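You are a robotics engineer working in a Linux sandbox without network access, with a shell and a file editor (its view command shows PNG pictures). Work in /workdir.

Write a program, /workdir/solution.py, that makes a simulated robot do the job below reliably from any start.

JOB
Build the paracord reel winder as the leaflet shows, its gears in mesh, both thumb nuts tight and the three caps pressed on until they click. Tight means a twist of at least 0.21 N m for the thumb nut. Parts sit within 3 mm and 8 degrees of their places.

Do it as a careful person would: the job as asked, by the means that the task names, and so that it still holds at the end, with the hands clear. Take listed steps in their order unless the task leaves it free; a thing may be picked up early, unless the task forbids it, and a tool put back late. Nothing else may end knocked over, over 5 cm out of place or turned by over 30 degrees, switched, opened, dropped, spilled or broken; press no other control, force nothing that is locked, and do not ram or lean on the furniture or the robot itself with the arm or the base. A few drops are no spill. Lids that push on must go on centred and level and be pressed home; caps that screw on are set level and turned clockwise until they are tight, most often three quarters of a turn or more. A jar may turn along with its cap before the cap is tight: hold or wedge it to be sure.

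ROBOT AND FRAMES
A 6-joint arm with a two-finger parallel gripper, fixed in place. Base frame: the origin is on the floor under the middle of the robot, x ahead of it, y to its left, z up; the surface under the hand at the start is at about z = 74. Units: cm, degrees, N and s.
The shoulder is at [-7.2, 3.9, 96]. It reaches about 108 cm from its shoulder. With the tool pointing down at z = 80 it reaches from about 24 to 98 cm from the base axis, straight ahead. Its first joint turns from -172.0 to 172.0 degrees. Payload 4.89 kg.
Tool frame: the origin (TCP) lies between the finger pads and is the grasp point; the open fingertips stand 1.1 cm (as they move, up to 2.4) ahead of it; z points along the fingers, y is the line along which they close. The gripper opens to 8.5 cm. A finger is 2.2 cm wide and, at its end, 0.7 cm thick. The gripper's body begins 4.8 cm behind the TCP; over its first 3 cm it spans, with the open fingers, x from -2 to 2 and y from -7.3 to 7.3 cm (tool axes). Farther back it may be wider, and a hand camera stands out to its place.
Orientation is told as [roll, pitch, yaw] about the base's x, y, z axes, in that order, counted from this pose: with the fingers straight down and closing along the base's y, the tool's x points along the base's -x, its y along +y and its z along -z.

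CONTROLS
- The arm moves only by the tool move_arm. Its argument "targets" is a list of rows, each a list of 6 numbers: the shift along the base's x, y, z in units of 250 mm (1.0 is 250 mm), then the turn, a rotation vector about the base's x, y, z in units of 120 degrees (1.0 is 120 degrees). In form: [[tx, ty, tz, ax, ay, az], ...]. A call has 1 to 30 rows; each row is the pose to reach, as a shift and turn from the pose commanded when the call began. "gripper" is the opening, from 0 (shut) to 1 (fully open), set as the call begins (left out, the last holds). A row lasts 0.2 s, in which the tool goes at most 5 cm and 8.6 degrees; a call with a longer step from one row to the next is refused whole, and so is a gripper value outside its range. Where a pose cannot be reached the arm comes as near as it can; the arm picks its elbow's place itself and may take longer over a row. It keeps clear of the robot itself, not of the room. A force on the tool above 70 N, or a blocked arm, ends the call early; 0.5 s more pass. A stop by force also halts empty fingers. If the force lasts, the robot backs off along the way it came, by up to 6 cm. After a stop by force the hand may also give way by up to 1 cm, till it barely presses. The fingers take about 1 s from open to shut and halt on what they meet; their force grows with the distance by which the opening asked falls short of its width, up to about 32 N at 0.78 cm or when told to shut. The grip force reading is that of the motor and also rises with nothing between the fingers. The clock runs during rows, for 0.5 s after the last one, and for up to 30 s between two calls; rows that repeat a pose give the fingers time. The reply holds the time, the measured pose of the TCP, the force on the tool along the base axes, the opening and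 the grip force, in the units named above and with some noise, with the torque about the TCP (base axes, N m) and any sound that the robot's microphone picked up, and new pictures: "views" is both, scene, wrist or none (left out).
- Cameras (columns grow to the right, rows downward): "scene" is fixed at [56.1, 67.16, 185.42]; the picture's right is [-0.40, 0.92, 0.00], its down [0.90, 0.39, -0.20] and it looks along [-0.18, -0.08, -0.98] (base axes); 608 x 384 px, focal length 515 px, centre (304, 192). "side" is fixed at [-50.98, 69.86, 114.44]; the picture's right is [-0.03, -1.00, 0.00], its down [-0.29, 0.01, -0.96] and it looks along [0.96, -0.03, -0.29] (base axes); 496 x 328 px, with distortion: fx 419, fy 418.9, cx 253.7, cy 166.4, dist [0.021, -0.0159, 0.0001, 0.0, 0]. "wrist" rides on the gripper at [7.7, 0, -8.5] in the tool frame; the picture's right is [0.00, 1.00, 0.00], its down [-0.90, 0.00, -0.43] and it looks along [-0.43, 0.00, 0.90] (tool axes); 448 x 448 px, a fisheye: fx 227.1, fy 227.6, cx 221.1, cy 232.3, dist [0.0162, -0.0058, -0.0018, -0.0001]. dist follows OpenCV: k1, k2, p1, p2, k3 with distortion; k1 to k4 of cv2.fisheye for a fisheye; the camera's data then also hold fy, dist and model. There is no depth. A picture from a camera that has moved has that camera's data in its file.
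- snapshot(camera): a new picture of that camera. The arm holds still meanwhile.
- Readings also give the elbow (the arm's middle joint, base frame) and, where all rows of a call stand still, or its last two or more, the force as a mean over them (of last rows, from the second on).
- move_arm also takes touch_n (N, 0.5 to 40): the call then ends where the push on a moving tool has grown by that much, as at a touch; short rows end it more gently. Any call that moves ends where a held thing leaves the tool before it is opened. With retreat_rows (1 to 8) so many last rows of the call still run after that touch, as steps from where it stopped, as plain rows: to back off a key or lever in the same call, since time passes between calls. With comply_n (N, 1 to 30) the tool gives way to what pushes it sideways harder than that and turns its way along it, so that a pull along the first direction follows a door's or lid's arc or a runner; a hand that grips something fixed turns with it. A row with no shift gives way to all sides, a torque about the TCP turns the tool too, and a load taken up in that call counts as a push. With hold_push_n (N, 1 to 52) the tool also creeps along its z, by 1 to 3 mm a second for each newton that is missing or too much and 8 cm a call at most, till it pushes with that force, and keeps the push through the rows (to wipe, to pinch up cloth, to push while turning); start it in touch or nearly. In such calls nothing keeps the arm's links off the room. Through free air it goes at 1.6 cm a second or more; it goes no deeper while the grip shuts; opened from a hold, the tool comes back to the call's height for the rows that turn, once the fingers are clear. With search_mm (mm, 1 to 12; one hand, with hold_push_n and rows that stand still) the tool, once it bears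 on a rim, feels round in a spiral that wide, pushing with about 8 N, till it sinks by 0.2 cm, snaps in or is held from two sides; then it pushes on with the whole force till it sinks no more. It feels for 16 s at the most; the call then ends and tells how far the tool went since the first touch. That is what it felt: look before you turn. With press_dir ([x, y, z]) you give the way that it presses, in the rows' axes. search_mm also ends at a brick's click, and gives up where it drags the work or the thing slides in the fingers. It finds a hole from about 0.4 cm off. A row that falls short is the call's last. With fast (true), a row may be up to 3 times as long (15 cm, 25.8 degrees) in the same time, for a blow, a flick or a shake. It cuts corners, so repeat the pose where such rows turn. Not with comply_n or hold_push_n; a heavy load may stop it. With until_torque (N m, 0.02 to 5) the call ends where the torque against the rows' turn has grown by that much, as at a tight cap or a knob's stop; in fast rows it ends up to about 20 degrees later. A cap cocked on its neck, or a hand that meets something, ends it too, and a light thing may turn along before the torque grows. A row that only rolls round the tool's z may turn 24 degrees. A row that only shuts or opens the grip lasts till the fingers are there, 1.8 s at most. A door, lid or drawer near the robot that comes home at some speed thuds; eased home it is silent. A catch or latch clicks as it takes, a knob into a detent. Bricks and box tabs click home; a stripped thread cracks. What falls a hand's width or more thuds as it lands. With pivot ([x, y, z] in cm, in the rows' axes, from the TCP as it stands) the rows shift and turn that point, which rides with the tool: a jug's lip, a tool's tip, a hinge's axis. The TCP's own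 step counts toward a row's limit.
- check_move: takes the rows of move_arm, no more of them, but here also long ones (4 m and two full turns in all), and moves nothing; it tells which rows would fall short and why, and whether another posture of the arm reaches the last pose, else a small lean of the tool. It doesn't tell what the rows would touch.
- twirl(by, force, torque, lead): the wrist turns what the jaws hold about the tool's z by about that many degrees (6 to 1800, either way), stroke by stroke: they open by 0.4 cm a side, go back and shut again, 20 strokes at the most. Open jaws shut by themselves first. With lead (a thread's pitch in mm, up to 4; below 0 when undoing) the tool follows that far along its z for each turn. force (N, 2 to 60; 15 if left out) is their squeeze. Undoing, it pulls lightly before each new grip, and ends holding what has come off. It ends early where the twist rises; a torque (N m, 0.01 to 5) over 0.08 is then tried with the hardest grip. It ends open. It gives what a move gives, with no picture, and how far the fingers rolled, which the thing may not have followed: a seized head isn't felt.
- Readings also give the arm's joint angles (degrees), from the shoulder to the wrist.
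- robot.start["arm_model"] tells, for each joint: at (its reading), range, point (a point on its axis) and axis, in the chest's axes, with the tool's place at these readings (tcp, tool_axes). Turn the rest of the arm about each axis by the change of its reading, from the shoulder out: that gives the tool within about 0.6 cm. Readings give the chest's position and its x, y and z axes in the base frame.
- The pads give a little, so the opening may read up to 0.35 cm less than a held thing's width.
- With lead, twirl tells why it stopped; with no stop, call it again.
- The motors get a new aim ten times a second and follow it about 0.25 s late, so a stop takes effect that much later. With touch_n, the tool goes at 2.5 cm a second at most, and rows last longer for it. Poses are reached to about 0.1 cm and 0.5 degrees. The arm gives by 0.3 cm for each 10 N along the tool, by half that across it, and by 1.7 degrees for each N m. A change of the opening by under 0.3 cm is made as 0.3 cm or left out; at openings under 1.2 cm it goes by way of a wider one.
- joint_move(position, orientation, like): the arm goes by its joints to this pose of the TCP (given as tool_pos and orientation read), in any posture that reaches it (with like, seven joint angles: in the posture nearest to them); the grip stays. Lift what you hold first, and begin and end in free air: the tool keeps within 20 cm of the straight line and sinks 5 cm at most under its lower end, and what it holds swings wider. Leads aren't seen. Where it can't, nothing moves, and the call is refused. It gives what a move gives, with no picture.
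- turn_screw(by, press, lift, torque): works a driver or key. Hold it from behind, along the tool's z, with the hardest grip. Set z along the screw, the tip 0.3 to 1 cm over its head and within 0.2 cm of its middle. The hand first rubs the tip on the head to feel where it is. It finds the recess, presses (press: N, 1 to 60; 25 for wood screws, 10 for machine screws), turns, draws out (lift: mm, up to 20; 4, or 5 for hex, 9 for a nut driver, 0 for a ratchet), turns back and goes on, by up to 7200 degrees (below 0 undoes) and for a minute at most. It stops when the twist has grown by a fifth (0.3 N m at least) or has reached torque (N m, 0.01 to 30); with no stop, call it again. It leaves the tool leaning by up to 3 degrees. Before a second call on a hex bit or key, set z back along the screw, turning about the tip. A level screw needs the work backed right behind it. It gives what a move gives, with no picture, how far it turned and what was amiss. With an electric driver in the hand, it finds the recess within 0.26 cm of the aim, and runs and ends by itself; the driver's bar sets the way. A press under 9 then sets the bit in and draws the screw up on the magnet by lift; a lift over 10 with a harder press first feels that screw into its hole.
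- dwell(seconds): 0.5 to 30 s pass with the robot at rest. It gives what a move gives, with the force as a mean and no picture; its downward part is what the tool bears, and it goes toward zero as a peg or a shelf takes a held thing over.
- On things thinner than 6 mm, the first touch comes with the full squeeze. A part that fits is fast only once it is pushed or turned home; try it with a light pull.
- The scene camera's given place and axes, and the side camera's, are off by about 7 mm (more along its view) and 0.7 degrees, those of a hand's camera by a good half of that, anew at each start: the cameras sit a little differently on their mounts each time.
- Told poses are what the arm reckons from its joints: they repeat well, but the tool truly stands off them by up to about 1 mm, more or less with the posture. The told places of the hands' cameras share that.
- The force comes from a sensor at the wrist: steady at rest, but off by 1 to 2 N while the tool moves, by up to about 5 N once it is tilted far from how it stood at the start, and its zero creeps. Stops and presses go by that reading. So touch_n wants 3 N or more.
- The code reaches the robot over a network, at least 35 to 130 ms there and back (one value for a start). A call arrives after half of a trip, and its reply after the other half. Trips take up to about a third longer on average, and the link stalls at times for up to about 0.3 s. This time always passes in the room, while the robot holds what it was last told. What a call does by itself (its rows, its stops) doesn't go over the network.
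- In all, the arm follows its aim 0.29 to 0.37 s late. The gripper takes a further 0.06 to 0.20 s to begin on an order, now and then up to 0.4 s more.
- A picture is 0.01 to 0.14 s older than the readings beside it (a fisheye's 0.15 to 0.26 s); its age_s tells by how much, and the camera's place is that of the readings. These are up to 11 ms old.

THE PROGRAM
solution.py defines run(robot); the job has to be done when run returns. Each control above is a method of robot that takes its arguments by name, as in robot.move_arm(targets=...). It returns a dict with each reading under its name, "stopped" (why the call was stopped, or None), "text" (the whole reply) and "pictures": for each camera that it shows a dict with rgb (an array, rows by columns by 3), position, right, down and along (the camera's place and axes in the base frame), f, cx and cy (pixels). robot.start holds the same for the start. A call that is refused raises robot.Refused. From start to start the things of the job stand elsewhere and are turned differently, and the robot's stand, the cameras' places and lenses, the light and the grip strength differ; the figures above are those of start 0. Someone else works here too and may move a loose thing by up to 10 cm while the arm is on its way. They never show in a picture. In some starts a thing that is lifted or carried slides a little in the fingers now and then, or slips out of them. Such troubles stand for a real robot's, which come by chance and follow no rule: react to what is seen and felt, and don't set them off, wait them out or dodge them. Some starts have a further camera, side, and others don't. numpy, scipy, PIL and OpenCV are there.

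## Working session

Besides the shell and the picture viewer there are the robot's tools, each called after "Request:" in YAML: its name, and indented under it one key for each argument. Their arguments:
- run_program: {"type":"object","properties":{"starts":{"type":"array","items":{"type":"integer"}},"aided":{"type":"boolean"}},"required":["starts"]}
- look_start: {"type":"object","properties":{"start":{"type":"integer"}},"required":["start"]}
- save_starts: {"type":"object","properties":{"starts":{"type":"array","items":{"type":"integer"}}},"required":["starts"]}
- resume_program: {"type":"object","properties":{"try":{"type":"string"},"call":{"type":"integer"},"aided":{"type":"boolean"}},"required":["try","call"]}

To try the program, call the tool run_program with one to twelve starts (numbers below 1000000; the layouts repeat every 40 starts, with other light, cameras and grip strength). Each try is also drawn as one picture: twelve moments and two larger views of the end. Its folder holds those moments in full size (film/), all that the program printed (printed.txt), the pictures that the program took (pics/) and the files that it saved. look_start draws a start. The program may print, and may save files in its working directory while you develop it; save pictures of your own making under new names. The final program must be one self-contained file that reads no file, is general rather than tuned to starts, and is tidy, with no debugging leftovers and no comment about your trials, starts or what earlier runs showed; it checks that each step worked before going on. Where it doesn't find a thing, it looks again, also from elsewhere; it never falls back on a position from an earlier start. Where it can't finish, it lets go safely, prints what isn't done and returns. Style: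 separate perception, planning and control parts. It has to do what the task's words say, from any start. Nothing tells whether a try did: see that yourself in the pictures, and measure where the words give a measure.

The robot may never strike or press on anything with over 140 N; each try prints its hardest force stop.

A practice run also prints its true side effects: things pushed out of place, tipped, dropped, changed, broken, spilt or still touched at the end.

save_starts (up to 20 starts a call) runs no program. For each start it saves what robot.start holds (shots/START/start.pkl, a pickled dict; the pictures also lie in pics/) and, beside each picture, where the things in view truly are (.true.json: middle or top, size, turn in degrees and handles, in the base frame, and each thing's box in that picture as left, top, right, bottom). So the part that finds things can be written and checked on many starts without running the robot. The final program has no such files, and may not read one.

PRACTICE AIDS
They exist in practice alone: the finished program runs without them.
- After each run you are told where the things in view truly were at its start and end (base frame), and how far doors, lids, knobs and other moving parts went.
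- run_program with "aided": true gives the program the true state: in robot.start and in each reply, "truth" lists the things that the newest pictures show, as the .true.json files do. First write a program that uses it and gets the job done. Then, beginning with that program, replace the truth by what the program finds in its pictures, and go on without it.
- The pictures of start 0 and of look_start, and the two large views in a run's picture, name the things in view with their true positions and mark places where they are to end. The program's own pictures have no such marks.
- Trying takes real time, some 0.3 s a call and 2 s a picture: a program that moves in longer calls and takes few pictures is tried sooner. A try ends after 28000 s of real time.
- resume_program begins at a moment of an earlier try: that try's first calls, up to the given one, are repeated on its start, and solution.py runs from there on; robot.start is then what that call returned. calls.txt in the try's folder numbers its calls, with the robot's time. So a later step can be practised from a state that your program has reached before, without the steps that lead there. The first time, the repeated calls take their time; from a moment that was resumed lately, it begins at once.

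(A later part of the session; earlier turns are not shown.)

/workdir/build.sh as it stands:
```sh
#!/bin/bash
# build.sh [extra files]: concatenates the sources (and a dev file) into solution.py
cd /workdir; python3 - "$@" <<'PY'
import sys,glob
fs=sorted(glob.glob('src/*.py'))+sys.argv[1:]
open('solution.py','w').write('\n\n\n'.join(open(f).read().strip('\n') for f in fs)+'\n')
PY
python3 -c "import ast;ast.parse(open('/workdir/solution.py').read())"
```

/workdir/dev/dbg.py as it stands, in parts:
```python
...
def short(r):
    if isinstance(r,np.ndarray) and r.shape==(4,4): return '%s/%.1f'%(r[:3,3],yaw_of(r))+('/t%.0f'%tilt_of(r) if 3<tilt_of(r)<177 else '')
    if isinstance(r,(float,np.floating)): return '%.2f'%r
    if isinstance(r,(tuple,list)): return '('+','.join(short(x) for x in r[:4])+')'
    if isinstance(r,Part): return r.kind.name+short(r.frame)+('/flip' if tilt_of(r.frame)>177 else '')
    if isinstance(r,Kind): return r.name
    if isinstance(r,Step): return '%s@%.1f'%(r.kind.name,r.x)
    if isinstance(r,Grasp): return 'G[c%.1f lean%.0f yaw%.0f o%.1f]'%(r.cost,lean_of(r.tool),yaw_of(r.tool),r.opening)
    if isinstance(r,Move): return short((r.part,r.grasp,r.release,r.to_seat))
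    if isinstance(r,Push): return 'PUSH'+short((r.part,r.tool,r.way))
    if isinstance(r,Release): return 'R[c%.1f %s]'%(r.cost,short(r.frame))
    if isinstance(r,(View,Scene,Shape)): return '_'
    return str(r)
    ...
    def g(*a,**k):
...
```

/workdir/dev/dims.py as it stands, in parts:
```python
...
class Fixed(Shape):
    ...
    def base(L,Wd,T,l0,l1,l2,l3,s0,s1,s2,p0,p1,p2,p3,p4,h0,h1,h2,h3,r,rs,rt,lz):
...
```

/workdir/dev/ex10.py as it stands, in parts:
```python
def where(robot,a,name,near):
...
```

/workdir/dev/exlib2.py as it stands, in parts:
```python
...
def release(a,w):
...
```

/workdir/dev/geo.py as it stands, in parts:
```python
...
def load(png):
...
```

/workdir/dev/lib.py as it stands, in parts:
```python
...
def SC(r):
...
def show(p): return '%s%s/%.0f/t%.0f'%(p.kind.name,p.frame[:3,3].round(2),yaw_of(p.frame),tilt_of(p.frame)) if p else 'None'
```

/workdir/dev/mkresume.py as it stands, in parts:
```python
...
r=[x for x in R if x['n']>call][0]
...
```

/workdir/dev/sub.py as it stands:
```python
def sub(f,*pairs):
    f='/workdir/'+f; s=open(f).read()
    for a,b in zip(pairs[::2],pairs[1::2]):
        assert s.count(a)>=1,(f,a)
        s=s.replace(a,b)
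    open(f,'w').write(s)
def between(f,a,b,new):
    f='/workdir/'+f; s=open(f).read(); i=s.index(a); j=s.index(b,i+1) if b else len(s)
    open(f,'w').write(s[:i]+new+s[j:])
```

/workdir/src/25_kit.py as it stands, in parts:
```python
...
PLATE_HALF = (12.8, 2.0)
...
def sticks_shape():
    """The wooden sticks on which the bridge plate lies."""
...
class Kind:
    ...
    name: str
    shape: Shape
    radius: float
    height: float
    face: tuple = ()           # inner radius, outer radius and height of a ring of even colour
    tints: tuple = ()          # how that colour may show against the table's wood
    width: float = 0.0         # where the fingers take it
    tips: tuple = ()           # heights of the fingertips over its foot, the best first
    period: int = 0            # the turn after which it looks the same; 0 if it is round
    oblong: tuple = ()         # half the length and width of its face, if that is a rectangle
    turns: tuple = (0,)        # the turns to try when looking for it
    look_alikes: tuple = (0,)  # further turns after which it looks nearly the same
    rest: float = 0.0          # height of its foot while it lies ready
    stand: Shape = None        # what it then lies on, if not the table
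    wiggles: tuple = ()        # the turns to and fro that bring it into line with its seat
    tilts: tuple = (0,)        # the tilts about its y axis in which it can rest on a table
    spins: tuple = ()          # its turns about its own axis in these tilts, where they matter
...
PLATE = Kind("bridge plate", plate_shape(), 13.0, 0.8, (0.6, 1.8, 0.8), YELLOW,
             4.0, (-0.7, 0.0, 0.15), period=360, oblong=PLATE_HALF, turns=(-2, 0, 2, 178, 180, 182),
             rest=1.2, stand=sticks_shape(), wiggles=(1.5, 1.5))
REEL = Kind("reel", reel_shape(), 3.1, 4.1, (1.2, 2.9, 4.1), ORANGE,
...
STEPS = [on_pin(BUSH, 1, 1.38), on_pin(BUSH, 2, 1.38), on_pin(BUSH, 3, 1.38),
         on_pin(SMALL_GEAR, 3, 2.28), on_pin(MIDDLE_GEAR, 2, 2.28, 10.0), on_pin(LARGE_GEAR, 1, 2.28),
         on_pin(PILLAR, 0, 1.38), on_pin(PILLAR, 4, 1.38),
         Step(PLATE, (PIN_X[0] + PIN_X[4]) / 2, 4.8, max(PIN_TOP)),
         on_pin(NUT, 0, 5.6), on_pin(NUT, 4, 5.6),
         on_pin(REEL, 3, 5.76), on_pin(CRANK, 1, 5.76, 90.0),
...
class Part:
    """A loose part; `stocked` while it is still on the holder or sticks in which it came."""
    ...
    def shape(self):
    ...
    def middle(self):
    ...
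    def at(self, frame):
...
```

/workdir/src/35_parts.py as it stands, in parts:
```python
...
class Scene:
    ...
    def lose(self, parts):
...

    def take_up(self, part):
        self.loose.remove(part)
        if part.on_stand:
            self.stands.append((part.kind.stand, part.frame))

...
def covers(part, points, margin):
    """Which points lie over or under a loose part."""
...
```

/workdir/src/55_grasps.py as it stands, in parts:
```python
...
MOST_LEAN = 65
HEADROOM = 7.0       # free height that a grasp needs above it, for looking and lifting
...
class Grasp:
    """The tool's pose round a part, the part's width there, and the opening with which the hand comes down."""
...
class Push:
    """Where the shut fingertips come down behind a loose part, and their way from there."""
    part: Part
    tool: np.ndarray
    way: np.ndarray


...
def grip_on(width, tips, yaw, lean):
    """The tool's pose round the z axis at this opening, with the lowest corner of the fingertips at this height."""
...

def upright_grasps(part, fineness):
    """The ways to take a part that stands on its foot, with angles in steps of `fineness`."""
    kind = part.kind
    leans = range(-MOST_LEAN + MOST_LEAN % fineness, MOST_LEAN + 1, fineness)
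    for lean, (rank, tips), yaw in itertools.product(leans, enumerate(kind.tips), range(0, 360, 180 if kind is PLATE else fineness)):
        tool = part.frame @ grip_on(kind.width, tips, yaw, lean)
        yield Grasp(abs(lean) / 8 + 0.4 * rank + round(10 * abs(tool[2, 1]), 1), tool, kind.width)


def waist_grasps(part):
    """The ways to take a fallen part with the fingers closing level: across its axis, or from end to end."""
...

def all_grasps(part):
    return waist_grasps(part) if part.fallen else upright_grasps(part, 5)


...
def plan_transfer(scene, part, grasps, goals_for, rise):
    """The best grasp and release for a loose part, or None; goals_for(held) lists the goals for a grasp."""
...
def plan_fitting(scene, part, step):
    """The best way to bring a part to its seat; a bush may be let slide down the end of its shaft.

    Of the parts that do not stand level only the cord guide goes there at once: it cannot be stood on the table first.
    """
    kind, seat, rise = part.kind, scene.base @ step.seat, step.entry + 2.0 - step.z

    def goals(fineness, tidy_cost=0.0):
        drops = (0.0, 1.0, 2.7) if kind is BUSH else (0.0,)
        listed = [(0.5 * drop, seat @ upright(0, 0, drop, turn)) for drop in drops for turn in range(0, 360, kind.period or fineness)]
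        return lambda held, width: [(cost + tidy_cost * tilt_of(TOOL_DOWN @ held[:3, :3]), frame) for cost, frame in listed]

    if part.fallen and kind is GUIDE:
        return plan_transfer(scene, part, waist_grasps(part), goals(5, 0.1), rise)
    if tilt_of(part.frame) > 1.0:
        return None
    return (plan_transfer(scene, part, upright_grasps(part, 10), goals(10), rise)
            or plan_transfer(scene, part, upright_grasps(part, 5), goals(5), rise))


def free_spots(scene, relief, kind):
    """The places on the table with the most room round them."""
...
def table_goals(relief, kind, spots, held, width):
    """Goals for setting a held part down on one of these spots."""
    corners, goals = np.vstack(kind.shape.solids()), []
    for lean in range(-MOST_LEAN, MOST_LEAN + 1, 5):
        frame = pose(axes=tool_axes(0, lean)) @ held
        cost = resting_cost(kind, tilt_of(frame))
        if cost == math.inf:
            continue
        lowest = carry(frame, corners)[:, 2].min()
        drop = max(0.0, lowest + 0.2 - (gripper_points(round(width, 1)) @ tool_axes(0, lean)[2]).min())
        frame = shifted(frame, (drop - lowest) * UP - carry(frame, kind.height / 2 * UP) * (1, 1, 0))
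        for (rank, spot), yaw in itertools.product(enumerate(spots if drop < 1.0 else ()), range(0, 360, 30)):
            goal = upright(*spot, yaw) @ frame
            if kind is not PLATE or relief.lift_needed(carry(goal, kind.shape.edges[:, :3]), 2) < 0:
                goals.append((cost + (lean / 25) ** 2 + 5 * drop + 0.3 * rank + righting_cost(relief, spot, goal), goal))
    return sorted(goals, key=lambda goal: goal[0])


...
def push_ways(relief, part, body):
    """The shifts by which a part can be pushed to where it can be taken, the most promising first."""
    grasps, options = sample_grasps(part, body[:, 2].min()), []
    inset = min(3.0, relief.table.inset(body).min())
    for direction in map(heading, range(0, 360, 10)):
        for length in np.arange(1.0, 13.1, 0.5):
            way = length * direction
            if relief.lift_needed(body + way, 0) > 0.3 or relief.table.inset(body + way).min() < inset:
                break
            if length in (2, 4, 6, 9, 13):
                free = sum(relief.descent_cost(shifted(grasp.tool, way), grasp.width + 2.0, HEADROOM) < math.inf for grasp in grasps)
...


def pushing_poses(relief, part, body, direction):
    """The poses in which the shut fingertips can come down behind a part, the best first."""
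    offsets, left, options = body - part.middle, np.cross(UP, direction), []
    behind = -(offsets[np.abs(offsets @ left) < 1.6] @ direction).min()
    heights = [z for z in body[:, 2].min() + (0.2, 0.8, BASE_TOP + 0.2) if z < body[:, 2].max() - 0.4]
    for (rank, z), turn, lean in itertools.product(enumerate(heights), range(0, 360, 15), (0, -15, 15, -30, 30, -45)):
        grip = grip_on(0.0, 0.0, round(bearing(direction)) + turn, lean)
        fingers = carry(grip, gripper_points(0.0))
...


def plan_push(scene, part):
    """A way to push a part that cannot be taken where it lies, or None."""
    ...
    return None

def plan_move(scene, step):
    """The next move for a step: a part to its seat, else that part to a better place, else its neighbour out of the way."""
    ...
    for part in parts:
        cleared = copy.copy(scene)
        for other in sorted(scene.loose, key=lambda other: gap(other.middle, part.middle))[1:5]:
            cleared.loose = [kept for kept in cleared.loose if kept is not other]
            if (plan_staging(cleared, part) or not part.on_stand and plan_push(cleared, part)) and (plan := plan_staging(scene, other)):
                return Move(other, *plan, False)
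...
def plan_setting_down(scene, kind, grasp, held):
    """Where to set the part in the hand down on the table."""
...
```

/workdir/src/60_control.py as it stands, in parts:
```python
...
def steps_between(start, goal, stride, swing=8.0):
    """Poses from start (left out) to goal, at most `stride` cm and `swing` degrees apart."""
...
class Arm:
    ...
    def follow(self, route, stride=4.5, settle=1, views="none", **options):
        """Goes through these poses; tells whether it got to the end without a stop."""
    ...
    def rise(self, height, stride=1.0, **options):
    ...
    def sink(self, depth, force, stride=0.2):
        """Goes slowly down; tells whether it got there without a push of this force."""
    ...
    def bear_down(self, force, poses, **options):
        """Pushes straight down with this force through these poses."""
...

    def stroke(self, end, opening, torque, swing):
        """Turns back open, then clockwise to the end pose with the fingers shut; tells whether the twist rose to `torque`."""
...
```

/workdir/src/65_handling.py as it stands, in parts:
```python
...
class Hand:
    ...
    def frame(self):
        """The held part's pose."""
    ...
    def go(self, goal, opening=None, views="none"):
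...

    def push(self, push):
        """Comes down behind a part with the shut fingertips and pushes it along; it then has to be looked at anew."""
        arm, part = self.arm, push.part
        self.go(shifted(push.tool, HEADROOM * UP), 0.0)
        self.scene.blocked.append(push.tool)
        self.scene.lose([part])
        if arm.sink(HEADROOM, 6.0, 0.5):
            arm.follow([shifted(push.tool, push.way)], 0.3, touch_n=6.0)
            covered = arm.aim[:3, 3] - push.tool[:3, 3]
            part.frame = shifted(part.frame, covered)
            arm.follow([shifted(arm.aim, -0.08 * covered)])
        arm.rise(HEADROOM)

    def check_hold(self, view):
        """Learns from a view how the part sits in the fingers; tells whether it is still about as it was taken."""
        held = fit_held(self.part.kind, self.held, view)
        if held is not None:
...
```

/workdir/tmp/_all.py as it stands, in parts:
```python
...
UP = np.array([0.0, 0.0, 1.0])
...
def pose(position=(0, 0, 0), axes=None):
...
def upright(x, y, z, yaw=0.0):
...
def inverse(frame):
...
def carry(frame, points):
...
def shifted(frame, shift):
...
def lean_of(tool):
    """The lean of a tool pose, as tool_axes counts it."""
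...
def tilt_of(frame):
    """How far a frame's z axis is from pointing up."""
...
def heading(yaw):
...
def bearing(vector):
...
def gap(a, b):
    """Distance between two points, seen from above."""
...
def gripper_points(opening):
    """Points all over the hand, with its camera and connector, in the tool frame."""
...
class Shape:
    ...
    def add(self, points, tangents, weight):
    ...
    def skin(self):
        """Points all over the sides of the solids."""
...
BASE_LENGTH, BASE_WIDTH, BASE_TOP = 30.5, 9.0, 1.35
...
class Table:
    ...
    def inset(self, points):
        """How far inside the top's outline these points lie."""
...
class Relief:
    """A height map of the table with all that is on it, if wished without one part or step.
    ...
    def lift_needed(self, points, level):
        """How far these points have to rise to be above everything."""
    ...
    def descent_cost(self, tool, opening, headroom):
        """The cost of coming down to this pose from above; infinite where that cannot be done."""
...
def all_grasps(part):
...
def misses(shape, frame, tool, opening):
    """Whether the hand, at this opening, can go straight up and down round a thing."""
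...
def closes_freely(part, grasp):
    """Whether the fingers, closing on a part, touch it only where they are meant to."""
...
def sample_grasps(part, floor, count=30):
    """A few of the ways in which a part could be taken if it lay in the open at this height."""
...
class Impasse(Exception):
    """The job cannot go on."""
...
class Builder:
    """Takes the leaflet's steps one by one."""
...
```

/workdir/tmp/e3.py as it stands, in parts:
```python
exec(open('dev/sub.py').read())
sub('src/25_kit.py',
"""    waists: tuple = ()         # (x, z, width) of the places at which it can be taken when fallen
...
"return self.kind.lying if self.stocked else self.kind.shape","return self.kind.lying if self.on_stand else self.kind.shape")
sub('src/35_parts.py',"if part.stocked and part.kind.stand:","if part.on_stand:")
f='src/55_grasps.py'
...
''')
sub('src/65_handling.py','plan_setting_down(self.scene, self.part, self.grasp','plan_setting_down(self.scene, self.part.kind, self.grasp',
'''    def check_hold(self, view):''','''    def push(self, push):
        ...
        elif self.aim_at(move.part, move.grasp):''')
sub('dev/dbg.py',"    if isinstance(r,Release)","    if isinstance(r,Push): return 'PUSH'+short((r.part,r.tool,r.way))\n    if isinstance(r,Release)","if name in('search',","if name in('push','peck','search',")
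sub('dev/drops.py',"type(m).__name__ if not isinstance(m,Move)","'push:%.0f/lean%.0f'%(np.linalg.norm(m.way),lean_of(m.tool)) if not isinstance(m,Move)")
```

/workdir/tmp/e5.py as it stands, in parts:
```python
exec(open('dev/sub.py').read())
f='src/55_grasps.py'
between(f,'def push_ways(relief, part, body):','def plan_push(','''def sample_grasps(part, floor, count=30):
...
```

```bash
cd /workdir && cp -r src bak/src_040b && python3 - <<'EOF'
exec(open('dev/sub.py').read())
sub('src/55_grasps.py',
'''    """Where the shut fingertips come down behind a loose part, and their way from there."""
    part: Part
    tool: np.ndarray
    way: np.ndarray
''','''    """Where the shut fingertips come down, behind a loose part or on top of it, and their way from there."""
    part: Part
    tool: np.ndarray
    way: np.ndarray
    on_top: bool
''',
'''def upright_grasps(part, fineness):
    """The ways to take a part that stands on its foot, with angles in steps of `fineness`."""
    kind = part.kind
    leans = range(-MOST_LEAN + MOST_LEAN % fineness, MOST_LEAN + 1, fineness)
    for lean, (rank, tips), yaw in itertools.product(leans, enumerate(kind.tips), range(0, 360, 180 if kind is PLATE else fineness)):
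        tool = part.frame @ grip_on(kind.width, tips, yaw, lean)
        yield Grasp(abs(lean) / 8 + 0.4 * rank + round(10 * abs(tool[2, 1]), 1), tool, kind.width)
''','''def upright_grasps(part, fineness, places=(0.0,)):
    """The ways to take a part that stands on its foot, at these places along its x axis, with angles in steps of `fineness`."""
    kind = part.kind
    leans, yaws = range(-MOST_LEAN + MOST_LEAN % fineness, MOST_LEAN + 1, fineness), range(0, 360, 180 if kind is PLATE else fineness)
    for x, lean, (rank, tips), yaw in itertools.product(places, leans, enumerate(kind.tips), yaws):
        tool = part.frame @ upright(x, 0, 0) @ grip_on(kind.width, tips, yaw, lean)
        yield Grasp(abs(x) + abs(lean) / 8 + 0.4 * rank + round(10 * abs(tool[2, 1]), 1), tool, kind.width)
''',
'''    return waist_grasps(part) if part.fallen else upright_grasps(part, 5)
''','''    return waist_grasps(part) if part.fallen else upright_grasps(part, 5, part.kind.places)
''',
'''    inset = min(3.0, relief.table.inset(body).min())
''','''    inset, overlap = min(3.0, relief.table.inset(body).min()), max(0.3, relief.lift_needed(body, 0) + 0.05)
''','relief.lift_needed(body + way, 0) > 0.3 or','relief.lift_needed(body + way, 0) > overlap or')
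between('src/55_grasps.py','def plan_push','def plan_move','''def dragging_poses(relief, part, body):
    """The poses in which the shut fingertips can come down on top of a part, the best first."""
    options = []
    for x, yaw, lean in itertools.product(part.kind.places, range(0, 360, 15), (0, -15, 15, -30, 30)):
        point = part.middle + x * part.frame[:3, 0]
        top = body[np.linalg.norm((body - point)[:, :2], axis=1) < 1.6, 2].max()
        tool = shifted(grip_on(0.0, -0.3, yaw, lean), (*point[:2], top))
        options.append((relief.descent_cost(tool, 0.0, HEADROOM) + abs(x) / 3 + abs(lean) / 15, tool))
    return [tool for cost, tool in sorted(options, key=lambda option: option[0]) if cost < math.inf]


def plan_push(scene, part):
    """A way to push or drag a part that cannot be taken where it lies, or None; what lies under it is dragged along."""
    open_scene = scene.without([other for other in scene.loose if covers(part, other.middle[None], 0.0)[0]])
    relief, body = Relief(open_scene, part), carry(part.frame, part.shape.skin())
    ways, on_top = push_ways(relief, part, body), dragging_poses(relief, part, body)
    behind = functools.cache(lambda direction: pushing_poses(relief, part, body, heading(direction)))
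    for dragging, way in itertools.product((False, True), ways):
        shares = np.linspace(1.0, 0.0, 2 + int(np.linalg.norm(way)))
        for tool in on_top if dragging else behind(round(bearing(way))):
            if all(relief.descent_cost(shifted(tool, share * way), 0.0, HEADROOM) < math.inf for share in shares):
                return Push(part, tool, way, dragging)
    return None


''')
sub('src/55_grasps.py',
'''        cleared = copy.copy(scene)
        for other in sorted(scene.loose, key=lambda other: gap(other.middle, part.middle))[1:5]:
            cleared.loose = [kept for kept in cleared.loose if kept is not other]
''','''        cleared = scene
        for other in sorted(scene.loose, key=lambda other: gap(other.middle, part.middle))[1:5]:
            cleared = cleared.without([other])
''')
sub('src/35_parts.py',
'''    def take_up(self, part):''','''    def without(self, parts):
        """The scene as it would be without these loose parts."""
        scene = copy.copy(self)
        scene.loose = [part for part in self.loose if part not in parts]
        return scene

    def take_up(self, part):''')
sub('src/25_kit.py',
'''    period: int = 0  ''','''    places: tuple = (0.0,)     # where along its x axis it can be taken to be moved about
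    period: int = 0  ''',
'4.0, (-0.7, 0.0, 0.15), period=360,','4.0, (-0.7, 0.0, 0.15), (0.0, -2.5, 2.5, -5.0, 5.0), period=360,')
between('src/65_handling.py','    def push(self, push):','    def check_hold','''    def push(self, push):
        """Pushes a part along with the shut fingertips, or drags it by its top; it then has to be looked at anew."""
        arm, part = self.arm, push.part
        self.go(shifted(push.tool, HEADROOM * UP), 0.0)
        self.scene.blocked.append(push.tool)
        self.scene.lose([part])
        start, free = push.tool[:3, 3], arm.sink(HEADROOM + 0.5 * push.on_top, 6.0, 0.5)
        if push.on_top and not free:
            arm.drag(push.way)
        elif free and not push.on_top:
            arm.follow([shifted(push.tool, push.way)], 0.3, touch_n=6.0)
            arm.follow([shifted(arm.aim, 0.08 * (start - arm.aim[:3, 3]))])
        part.frame = shifted(part.frame, (arm.aim[:3, 3] - start) * (1, 1, 0))
        arm.rise(HEADROOM)

''')
sub('src/60_control.py','''    def stroke(self''','''    def drag(self, way):
        """Moves over the table by `way`, with a light push on what is under the fingertips."""
        self.bear_down(5.0, [self.aim] * 3 + steps_between(self.aim, shifted(self.aim, way), 0.5))

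    def stroke(self''')
EOF
cat > tmp/p2.py <<'EOF'
exec(open('dev/lib.py').read())
import time
rec=pickle.load(open('tmp/p1.pkl','rb')); sc=SC(rec[-1]); p=sc.loose[-1]; p.stocked=False
def sh(m):
    if isinstance(m,Push): return 'PUSH',carry(inverse(sc.base),m.tool[:3,3]).round(1),(m.way@sc.base[:3,:3]).round(1),m.on_top,lean_of(m.tool)
    return m and (m.part.kind.name,carry(inverse(m.part.frame),m.grasp.tool[:3,3]).round(1),m.grasp.cost,m.to_seat,show(Part(PLATE,m.release.frame)))
for i in range(3):
    t=time.time(); m=plan_move(sc,STEPS[8]); print(sh(m),time.time()-t)
    if not isinstance(m,Push): break
    p.frame=shifted(p.frame,m.way)
    for o in sc.loose[:-1]:
        if covers(p.at(shifted(p.frame,-m.way)),o.middle[None],0)[0]: o.frame=shifted(o.frame,m.way)
EOF
OMP_NUM_THREADS=1 python3 tmp/p2.py
```

```text
None 9.925456762313843
```

```bash
cd /workdir; diff -rq src bak/src_040b; cat > tmp/p3.py <<'EOF'
exec(open('dev/lib.py').read())
rec=pickle.load(open('tmp/p1.pkl','rb')); sc=SC(rec[-1]); p=sc.loose[-1]; p.stocked=False
under=[o for o in sc.loose if covers(p,o.middle[None],0)[0]]; print([o.kind.name for o in under])
relief=Relief(sc.without(under),p); body=carry(p.frame,p.shape.skin())
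print('lift',relief.lift_needed(body,0),'floor',body[:,2].min(),sc.table.z)
G=sample_grasps(p,body[:,2].min()); print(len(G))
A=list(all_grasps(p)); print(len(A),sum(carry(g.tool,gripper_points(4.0))[:,2].min()>body[:,2].min()+0.1 for g in A),sum(closes_freely(p,g) for g in A),sum(misses(p.shape,p.frame,g.tool,6.0) for g in A))
print(len(push_ways(relief,p,body)),len(dragging_poses(relief,p,body)))
EOF
OMP_NUM_THREADS=1 python3 tmp/p3.py
```

```text
Files src/25_kit.py and bak/src_040b/25_kit.py differ
Files src/35_parts.py and bak/src_040b/35_parts.py differ
Files src/55_grasps.py and bak/src_040b/55_grasps.py differ
Files src/60_control.py and bak/src_040b/60_control.py differ
Files src/65_handling.py and bak/src_040b/65_handling.py differ
['cap', 'cap', 'bridge plate']
lift -0.038678580161388254 floor 74.12526457869654 74.08658333394428
0
810 0 670 670
0 473
```

```bash
cd /workdir && python3 - <<'EOF'
exec(open('dev/sub.py').read())
sub('src/55_grasps.py',
'''def all_grasps(part):
    return waist_grasps(part) if part.fallen else upright_grasps(part, 5, part.kind.places)
''','''def laid_flat(part):
    """The bridge plate as it would lie if it were not propped up along one side; any other part as it is."""
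    if part.kind is not PLATE:
        return part
    along, across = part.frame[:3, 0], heading(bearing(part.frame[:3, 0]) + 90)
    normal = np.cross(along, across)
    depth = np.abs(normal @ part.frame[:3, 1:3]) @ (PLATE_HALF[1], PLATE.height / 2)
    return part.at(pose(part.middle - depth * normal, np.column_stack([along, across, normal])))


def all_grasps(part):
    return waist_grasps(part) if part.fallen else upright_grasps(laid_flat(part), 5, part.kind.places)
''','grasps, options = sample_grasps(part, body[:, 2].min()), []','grasps, options = sample_grasps(laid_flat(part), body[:, 2].min()), []')
sub('src/25_kit.py','rest=1.2, stand=sticks_shape(), wiggles=(1.5, 1.5))','rest=1.2, stand=sticks_shape(), wiggles=(1.5, 1.5), slack=35)')
EOF
OMP_NUM_THREADS=1 python3 tmp/p2.py
```

```text
('PUSH', array([ 1.7, -3.5,  4. ]), array([-1.1, -1.6,  0. ]), False, 0.0) 2.771059989929199
('bridge plate', array([-0. , -0.4,  1.4]), np.float64(3.1), False, 'bridge plate[27.14 72.37 75.98]/-62/t23') 2.3976383209228516
```

```bash
cd /workdir && python3 - <<'EOF'
exec(open('dev/sub.py').read())
sub('src/55_grasps.py',
'''    behind = -(offsets[np.abs(offsets @ left) < 1.6] @ direction).min()
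    heights = [z for z in body[:, 2].min() + (0.2, 0.8, BASE_TOP + 0.2) if z < body[:, 2].max() - 0.4]
''','''    depths = np.where(np.abs(offsets @ left) < 1.6, -offsets @ direction, -math.inf)
    behind, back = depths.max(), body[depths > depths.max() - 0.6]
    heights = [z for z in body[:, 2].min() + (0.2, 0.8, BASE_TOP + 0.2) if z < back[:, 2].max() - 0.4]
''')
EOF
OMP_NUM_THREADS=1 python3 tmp/p2.py; cat dev/mkresume.py; cat dev/hard.sh; grep -c . tmp/hard.txt
```

```text
('PUSH', array([13.2, -6.1,  3.2]), array([-12.9,  -1.2,   0. ]), False, 0.0) 4.356478214263916
('bridge plate', array([-0. , -0.4,  1.4]), np.float64(3.1), False, 'bridge plate[25.79 79.4  75.98]/-32/t23') 1.692701816558838
# mkresume.py RUN CALL NDONE : writes tmp/resume.py, which restores the scene of that moment
import sys,pickle,base64,glob
run,call,ndone=sys.argv[1],int(sys.argv[2]),int(sys.argv[3])
R=pickle.load(open(glob.glob('/workdir/runs/'+run)[0]+'/rec.pkl','rb'))
r=[x for x in R if x['n']>call][0]
st={k:r[k] for k in('table','leaflet','base','loose','built','rests','mount')}
print(r['n'],r['caller'],[k for k,_ in r['loose']],len(r['built']))
open('/workdir/tmp/resume.py','w').write('''
import base64
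_st=pickle.loads(base64.b64decode(%r))
def _lookout_init(s,arm):
    s.arm=arm; s.scene=sc=Scene(Table(*_st['table'])); sc.leaflet=_st['leaflet']; sc.base=_st['base']; arm.mount=_st['mount']
    K={s.kind.name:s.kind for s in STEPS}
    sc.loose=[Part(K[k],f,tilt_of(f)<1) for k,f in _st['loose']]
    sc.built={STEPS[i]:f for i,f in _st['built']}
    for d,b,f in _st['rests']:
        sh=Shape(); sh.drums,sh.blocks=d,b; sc.stands.append((sh,f))
Lookout.__init__=_lookout_init
Builder.get_ready=lambda s:None
_complete=Builder.complete
def _c(s,step):
    if STEPS.index(step)<%d: s.done.append(step)
    else: _complete(s,step)
Builder.complete=_c
'''%(base64.b64encode(pickle.dumps(st)).decode(),ndone))
#!/bin/bash
cd /workdir; export OMP_NUM_THREADS=1; ids=${*:-$(cat tmp/hard.txt)}
(timeout 560 python3 dev/drops.py run $(echo $ids | tr ' ' '\n' | awk 'NR%2') > tmp/h0.txt 2>&1 & timeout 560 python3 dev/drops.py run $(echo $ids | tr ' ' '\n' | awk 'NR%2==0') > tmp/h1.txt 2>&1; wait); cat tmp/h0.txt tmp/h1.txt | grep -v "gear t1.. stage" | cut -c1-130
1
```

```bash
cd /workdir && python3 - <<'EOF'
exec(open('dev/sub.py').read())
between('src/55_grasps.py','    ways, on_top = push_ways','def plan_move','''    tops = dragging_poses(relief, part, body)
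    behind = functools.cache(lambda direction: pushing_poses(relief, part, body, heading(direction)))
    for way, on_top in itertools.product(push_ways(relief, part, body), (False, True)):
        shares = np.linspace(1.0, 0.0, 2 + int(np.linalg.norm(way)))
        for tool in tops if on_top else behind(round(bearing(way))):
            tried = any(np.linalg.norm(tool[:3, 3] - other[:3, 3]) < 0.8 for other in scene.blocked)
            if not tried and all(relief.descent_cost(shifted(tool, share * way), 0.0, HEADROOM) < math.inf for share in shares):
                return Push(part, tool, way, on_top)
    return None


''')
sub('dev/dbg.py',"short((r.part,r.tool,r.way))","short((r.part,r.tool,r.way,r.on_top))")
EOF
OMP_NUM_THREADS=1 python3 tmp/p2.py; python3 dev/mkresume.py 040_start131 190 8; cat >> tmp/resume.py <<'EOF'
_complete2=Builder.complete
def _c2(s,step):
    if STEPS.index(step)>=9: raise Impasse('enough')
    _complete2(s,step)
Builder.complete=_c2
EOF
sed -i 's/^_complete=Builder.complete/_complete=Builder.complete/' tmp/resume.py; ./build.sh dev/dbg.py tmp/resume.py
```

```text
('PUSH', array([-1.1, -7.5,  4.2]), array([-1.1, -1.6,  0. ]), True, 0.0) 2.808703899383545
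('bridge plate', array([-0. , -0.4,  1.4]), np.float64(3.1), False, 'bridge plate[27.14 72.37 75.98]/-62/t23') 2.5455079078674316
192 look_at ['reel', 'crank', 'cord guide', 'thumb nut', 'thumb nut', 'cap', 'cap', 'cap', 'bridge plate'] 8
```

Request:
resume_program:
  try: "040_start131"
  call: 190

```text
start 131: the program ran to its end; ended at 1709 s after 296 calls; force stops 0; side effects: none; picture: runs/041_start131/film.png
truly, at the start (base frame, cm): winder base middle [46.8, 54.4, 79.4], turned -45.0 degrees; shaft bush middle [28.9, 58.5, 74.4], turned -50.0 degrees; large gear middle [35.7, 92.7, 76.3], turned -127.0 degrees; shaft bush middle [18.9, 57.7, 74.4], turned 81.0 degrees; middle gear middle [27.5, 87.4, 75.2], turned -87.0 degrees; shaft bush middle [10.1, 72.7, 74.4], turned 173.0 degrees; small gear middle [22.5, 62.7, 76.3], turned -164.0 degrees; pillar middle [12.8, 57.8, 75.7], turned -52.0 degrees; pillar middle [25.7, 74.6, 75.7], turned 149.0 degrees; bridge plate middle [32.8, 45.6, 75.6], turned -47.0 degrees; crank middle [50.9, 61.7, 76.0], turned -42.0 degrees; winder reel middle [57.7, 16.3, 76.0], turned -116.0 degrees; cord guide middle [60.2, 36.9, 78.9], turned -39.0 degrees; shaft cap middle [47.6, 42.4, 74.7], turned -38.0 degrees; shaft cap middle [51.6, 33.7, 74.7], turned -47.0 degrees; shaft cap middle [39.4, 49.5, 74.7], turned -91.0 degrees
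truly, at the end (base frame, cm): winder base middle [46.8, 54.4, 79.4], turned -45.0 degrees; shaft bush middle [48.9, 52.3, 75.8], turned -36.0 degrees; large gear middle [41.6, 59.7, 78.6], turned -135.0 degrees; shaft bush middle [41.6, 59.7, 75.8], turned 85.0 degrees; middle gear middle [45.7, 55.5, 77.5], turned -95.0 degrees; shaft bush middle [45.7, 55.6, 75.8], turned 177.0 degrees; small gear middle [48.9, 52.3, 78.6], turned -136.0 degrees; pillar middle [37.6, 63.6, 77.1], turned -48.0 degrees; pillar middle [53.5, 47.7, 77.1], turned 154.0 degrees; bridge plate middle [45.6, 55.6, 79.2], turned -45.0 degrees; crank middle [50.9, 61.7, 76.0], turned -42.0 degrees; winder reel middle [57.7, 16.3, 76.0], turned -116.0 degrees; cord guide middle [60.2, 36.9, 78.9], turned -39.0 degrees; shaft cap middle [45.1, 40.6, 74.7], turned -36.0 degrees; shaft cap middle [51.6, 33.7, 74.7], turned -47.0 degrees; shaft cap middle [36.5, 47.6, 74.7], turned -90.0 degrees
Stopped because enough. Not fitted: thumb nut, thumb nut, reel, crank, cap, cap, cap, cord guide.
grip 20.4 done 9 sim 1709 real 917 calls 296 push; bridge0; cap0; cap0; set_down; bridge3; set_down; bridge3; set_down; bridge3; set_down; bridge3; set_down; bridge3; set_down; bridge3; set_down; bridge3; set_down; bridge3; set_down; bridge3; set_down; bridge3; set_down; bridge3; set_down; bridge0
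```

```bash
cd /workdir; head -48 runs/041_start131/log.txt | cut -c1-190
```

```text
   plan_move  -> PUSH(bridge plate[40.62 49.82 74.91]/-43.2/t23,[40.73 49.93 78.24]/-0.0,[-1.97 -0.35  0.  ],True)  
   sink (7.50,6.00,0.50) -> False t551 #3 F0.2 w0.00 S 
   push  -> None t556 #5 F-0.6 w0.00  
   find_fallen  -> (143.61,bridge plate[38.45 50.46 74.09]/140.3)  
   find_fallen  -> (626.27,bridge plate[38.48 50.46 74.09]/140.3)  
   find_propped  -> (403.52,bridge plate[38.47 50.46 74.06]/140.3)  
   recognise  -> (626.27,bridge plate[38.48 50.46 74.09]/140.3) t601 #16 F0.0 w8.50  (48s)
   search (bridge plate[38.65 49.5  74.91]/-43.2/t23,bridge plate@-1.8) -> bridge plate[38.48 50.46 74.09]/140.3 t601 #16 F0.0 w8.50  (50s)
   plan_move  -> (bridge plate[38.48 50.46 74.09]/140.3,G[c3.1 lean0 yaw140 o6.0],R[c0.3 [45.58 55.68 78.89]/-45.4],True)  
   aim_at  -> False t625 #19 F0.0 w6.00  
   recognise  -> (inf,cap[45.12 40.65 74.09]/-0.0) t629 #21 F0.0 w8.50  
   search (cap[47.61 42.39 74.09]/-0.0,bridge plate@-1.8) -> cap[45.12 40.65 74.09]/-0.0 t629 #21 F0.0 w8.50  
   recognise  -> (inf,cap[36.46 47.64 74.09]/-0.0) t632 #23 F0.0 w8.50  
   search (cap[39.4  49.51 74.09]/0.0,bridge plate@-1.8) -> cap[36.46 47.64 74.09]/-0.0 t632 #23 F0.0 w8.50  
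   plan_move  -> (bridge plate[38.48 50.46 74.09]/140.3,G[c5.6 lean0 yaw140 o6.0],R[c0.5 [27.28 72.45 75.2 ]/120.0/t5],False)  
   aim_at  -> True t636 #25 F0.0 w6.00  
   fit_held  -> [2.4  0.   2.24]/0.3  
   take  -> None t645 #29 F-0.9 w4.00  foot[-3.11 -8.74  2.  ] 
   sink (3.05,5.00,0.30) -> True t652 #31 F-0.4 w4.00  foot[-26.53  -1.25   1.1 ] 
   set_down  -> None t656 #33 F0.8 w5.04  
   find_fallen  -> (111.46,bridge plate[27.66 71.69 74.09]/-60.4)  (26s)
   find_fallen  -> (237.34,bridge plate[27.74 71.77 74.09]/-59.6)  
   find_propped  -> (497.05,bridge plate[27.76 71.66 74.85]/-60.0/t3)  
   recognise  -> (497.05,bridge plate[27.76 71.66 74.85]/-60.0/t3) t706 #44 F0.0 w8.50  (55s)
   search (bridge plate[27.29 72.44 75.19]/120.2/t5,bridge plate@-1.8) -> bridge plate[27.76 71.66 74.85]/-60.0/t3 t706 #44 F0.0 w8.50  (57s)
   plan_move  -> (bridge plate[27.76 71.66 74.85]/-60.0/t3,G[c0.0 lean3 yaw-60 o6.0],R[c0.5 [17.38 59.71 75.2 ]/-60.0/t5],False)  
   aim_at  -> True t724 #46 F0.0 w6.04  
   fit_held  -> None  
   take  -> None t733 #50 F-1.4 w4.00  foot[-25.66  -1.49   2.81] 
   sink (3.05,5.00,0.30) -> True t740 #52 F0.9 w4.00  foot[-24.43 -17.22   1.09] 
   set_down  -> None t743 #54 F0.7 w5.04  
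   find_fallen  -> (100.13,bridge plate[17.38 59.77 74.09]/-59.9)  
   find_fallen  -> (399.54,bridge plate[17.33 59.76 74.09]/-60.3)  
   find_propped  -> (502.15,bridge plate[17.44 59.71 74.69]/-59.9)  
   recognise  -> (502.15,bridge plate[17.44 59.71 74.69]/-59.9) t782 #64 F0.0 w8.50  (46s)
   search (bridge plate[17.4  59.73 75.18]/-60.0/t5,bridge plate@-1.8) -> bridge plate[17.44 59.71 74.69]/-59.9 t782 #64 F0.0 w8.50  (47s)
   plan_move  -> (bridge plate[17.44 59.71 74.69]/-59.9,G[c0.0 lean3 yaw-60 o6.0],R[c0.5 [27.27 72.45 75.21]/-60.0/t5],False)  
   aim_at  -> True t807 #67 F0.0 w6.04  
   fit_held  -> [-0.08 -0.01  1.63]/0.1  
   take  -> None t816 #71 F-0.6 w4.00  foot[-24.34 -17.28   2.53] 
   sink (3.05,5.00,0.30) -> True t822 #73 F0.7 w4.00  foot[-26.55  -1.19   1.1 ] 
   set_down  -> None t826 #75 F0.8 w5.04  
   find_fallen  -> (112.29,bridge plate[27.16 72.58 74.09]/-60.3)  (27s)
   find_fallen  -> (324.36,bridge plate[27.11 72.58 74.09]/-60.5)  
   find_propped  -> (507.07,bridge plate[27.27 72.54 74.85]/-59.9/t3)  
   recognise  -> (507.07,bridge plate[27.27 72.54 74.85]/-59.9/t3) t874 #85 F0.0 w8.50  (55s)
   search (bridge plate[27.32 72.5  75.19]/-60.0/t5,bridge plate@-1.8) -> bridge plate[27.27 72.54 74.85]/-59.9/t3 t874 #85 F0.0 w8.50  (56s)
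   plan_move  -> (bridge plate[27.27 72.54 74.85]/-59.9/t3,G[c0.0 lean3 yaw-60 o6.0],R[c0.5 [17.39 59.71 75.21]/-60.0/t5],False)  
```

```bash
cd /workdir && python3 - <<'EOF'
exec(open('dev/sub.py').read())
sub('src/55_grasps.py',
'''        for (rank, spot), yaw in itertools.product(enumerate(spots if drop < 1.0 else ()), range(0, 360, 30)):
''','''        for (rank, spot), yaw in itertools.product(enumerate(spots if drop < 1.0 else ()), range(0, 360, 10 if kind is PLATE else 30)):
''',
'relief.lift_needed(carry(goal, kind.shape.edges[:, :3]), 2) < 0:','relief.heights(carry(goal, kind.shape.edges[::4, :3]), 2).max() < spot[2] + 0.1:',
'or plan_transfer(scene, part, upright_grasps(part, 5), goals(5), rise))','or plan_transfer(scene, part, upright_grasps(part, 5, kind.places), goals(5), rise))')
EOF
cat > tmp/p4.py <<'EOF'
exec(open('dev/lib.py').read())
import time
seen=set()
for d in sorted(glob.glob('runs/0*'))[::-1]:
    run=os.path.basename(d); st=int(run.split('start')[1])%40
    if int(run[:3]) not in(24,25,26,34,35,40) or st in seen: continue
    rec=pickle.load(open(d+'/rec.pkl','rb'))
    r=next((r for r in rec if r['part']=='bridge plate'),None)
    if r is None: continue
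    seen.add(st); pickle.dump(dict(r,pic=None),open(f'tmp/platescene{st}.pkl','wb'))
EOF
OMP_NUM_THREADS=1 python3 tmp/p4.py
cat > tmp/p5.py <<'EOF'
exec(open('dev/lib.py').read())
for st in range(40):
    f=f'tmp/platescene{st}.pkl'
    if not os.path.exists(f): continue
    r=pickle.load(open(f,'rb')); sc=SC(r); relief=Relief(sc); spots=free_spots(sc,relief,PLATE)
    g=Grasp(0,r['tool'],4.0); rel=plan_setting_down(sc,PLATE,g,inverse(grip_on(4.0,0.15,0,0)))
    print(st,len(spots),rel and '%.1f/t%.0f'%(rel.cost,tilt_of(rel.frame)),end=' | ',flush=True)
EOF
OMP_NUM_THREADS=1 python3 tmp/p5.py
```

```text
0 4 0.4/t0 | 1 4 0.3/t0 | 2 4 0.3/t0 | 3 4 0.3/t0 | 4 4 0.3/t0 | 5 4 0.3/t0 | 6 4 0.3/t0 | 7 4 0.3/t0 | 8 4 0.3/t0 | 9 4 0.3/t0 | 10 4 0.3/t0 | 11 4 0.3/t0 | 12 4 0.3/t0 | 13 4 0.3/t0 | 14 4 0.3/t0 | 15 4 0.3/t0 | 16 4 0.4/t0 | 17 4 0.3/t0 | 18 4 0.3/t0 | 19 4 0.3/t0 | 20 4 0.3/t0 | 21 4 0.3/t0 | 22 4 0.3/t0 | 23 4 0.3/t0 | 24 4 0.3/t0 | 25 4 0.3/t0 | 26 4 0.3/t0 | 27 4 0.3/t0 | 28 4 0.3/t0 | 29 4 0.3/t0 | 30 4 0.3/t0 | 31 4 0.3/t0 | 32 4 0.3/t0 | 33 4 0.3/t0 | 34 4 0.3/t0 | 35 4 0.3/t0 | 36 4 0.4/t0 | 37 4 0.3/t0 | 38 4 0.3/t0 | 39 4 0.3/t0 | 
```

```bash
cd /workdir && cp -r src bak/src_042 && cat > tmp/later.py <<'EOF'
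_dropped.update(range(8))
EOF
./build.sh dev/dbg.py dev/inject.py tmp/later.py
```

```text
(no output)
```

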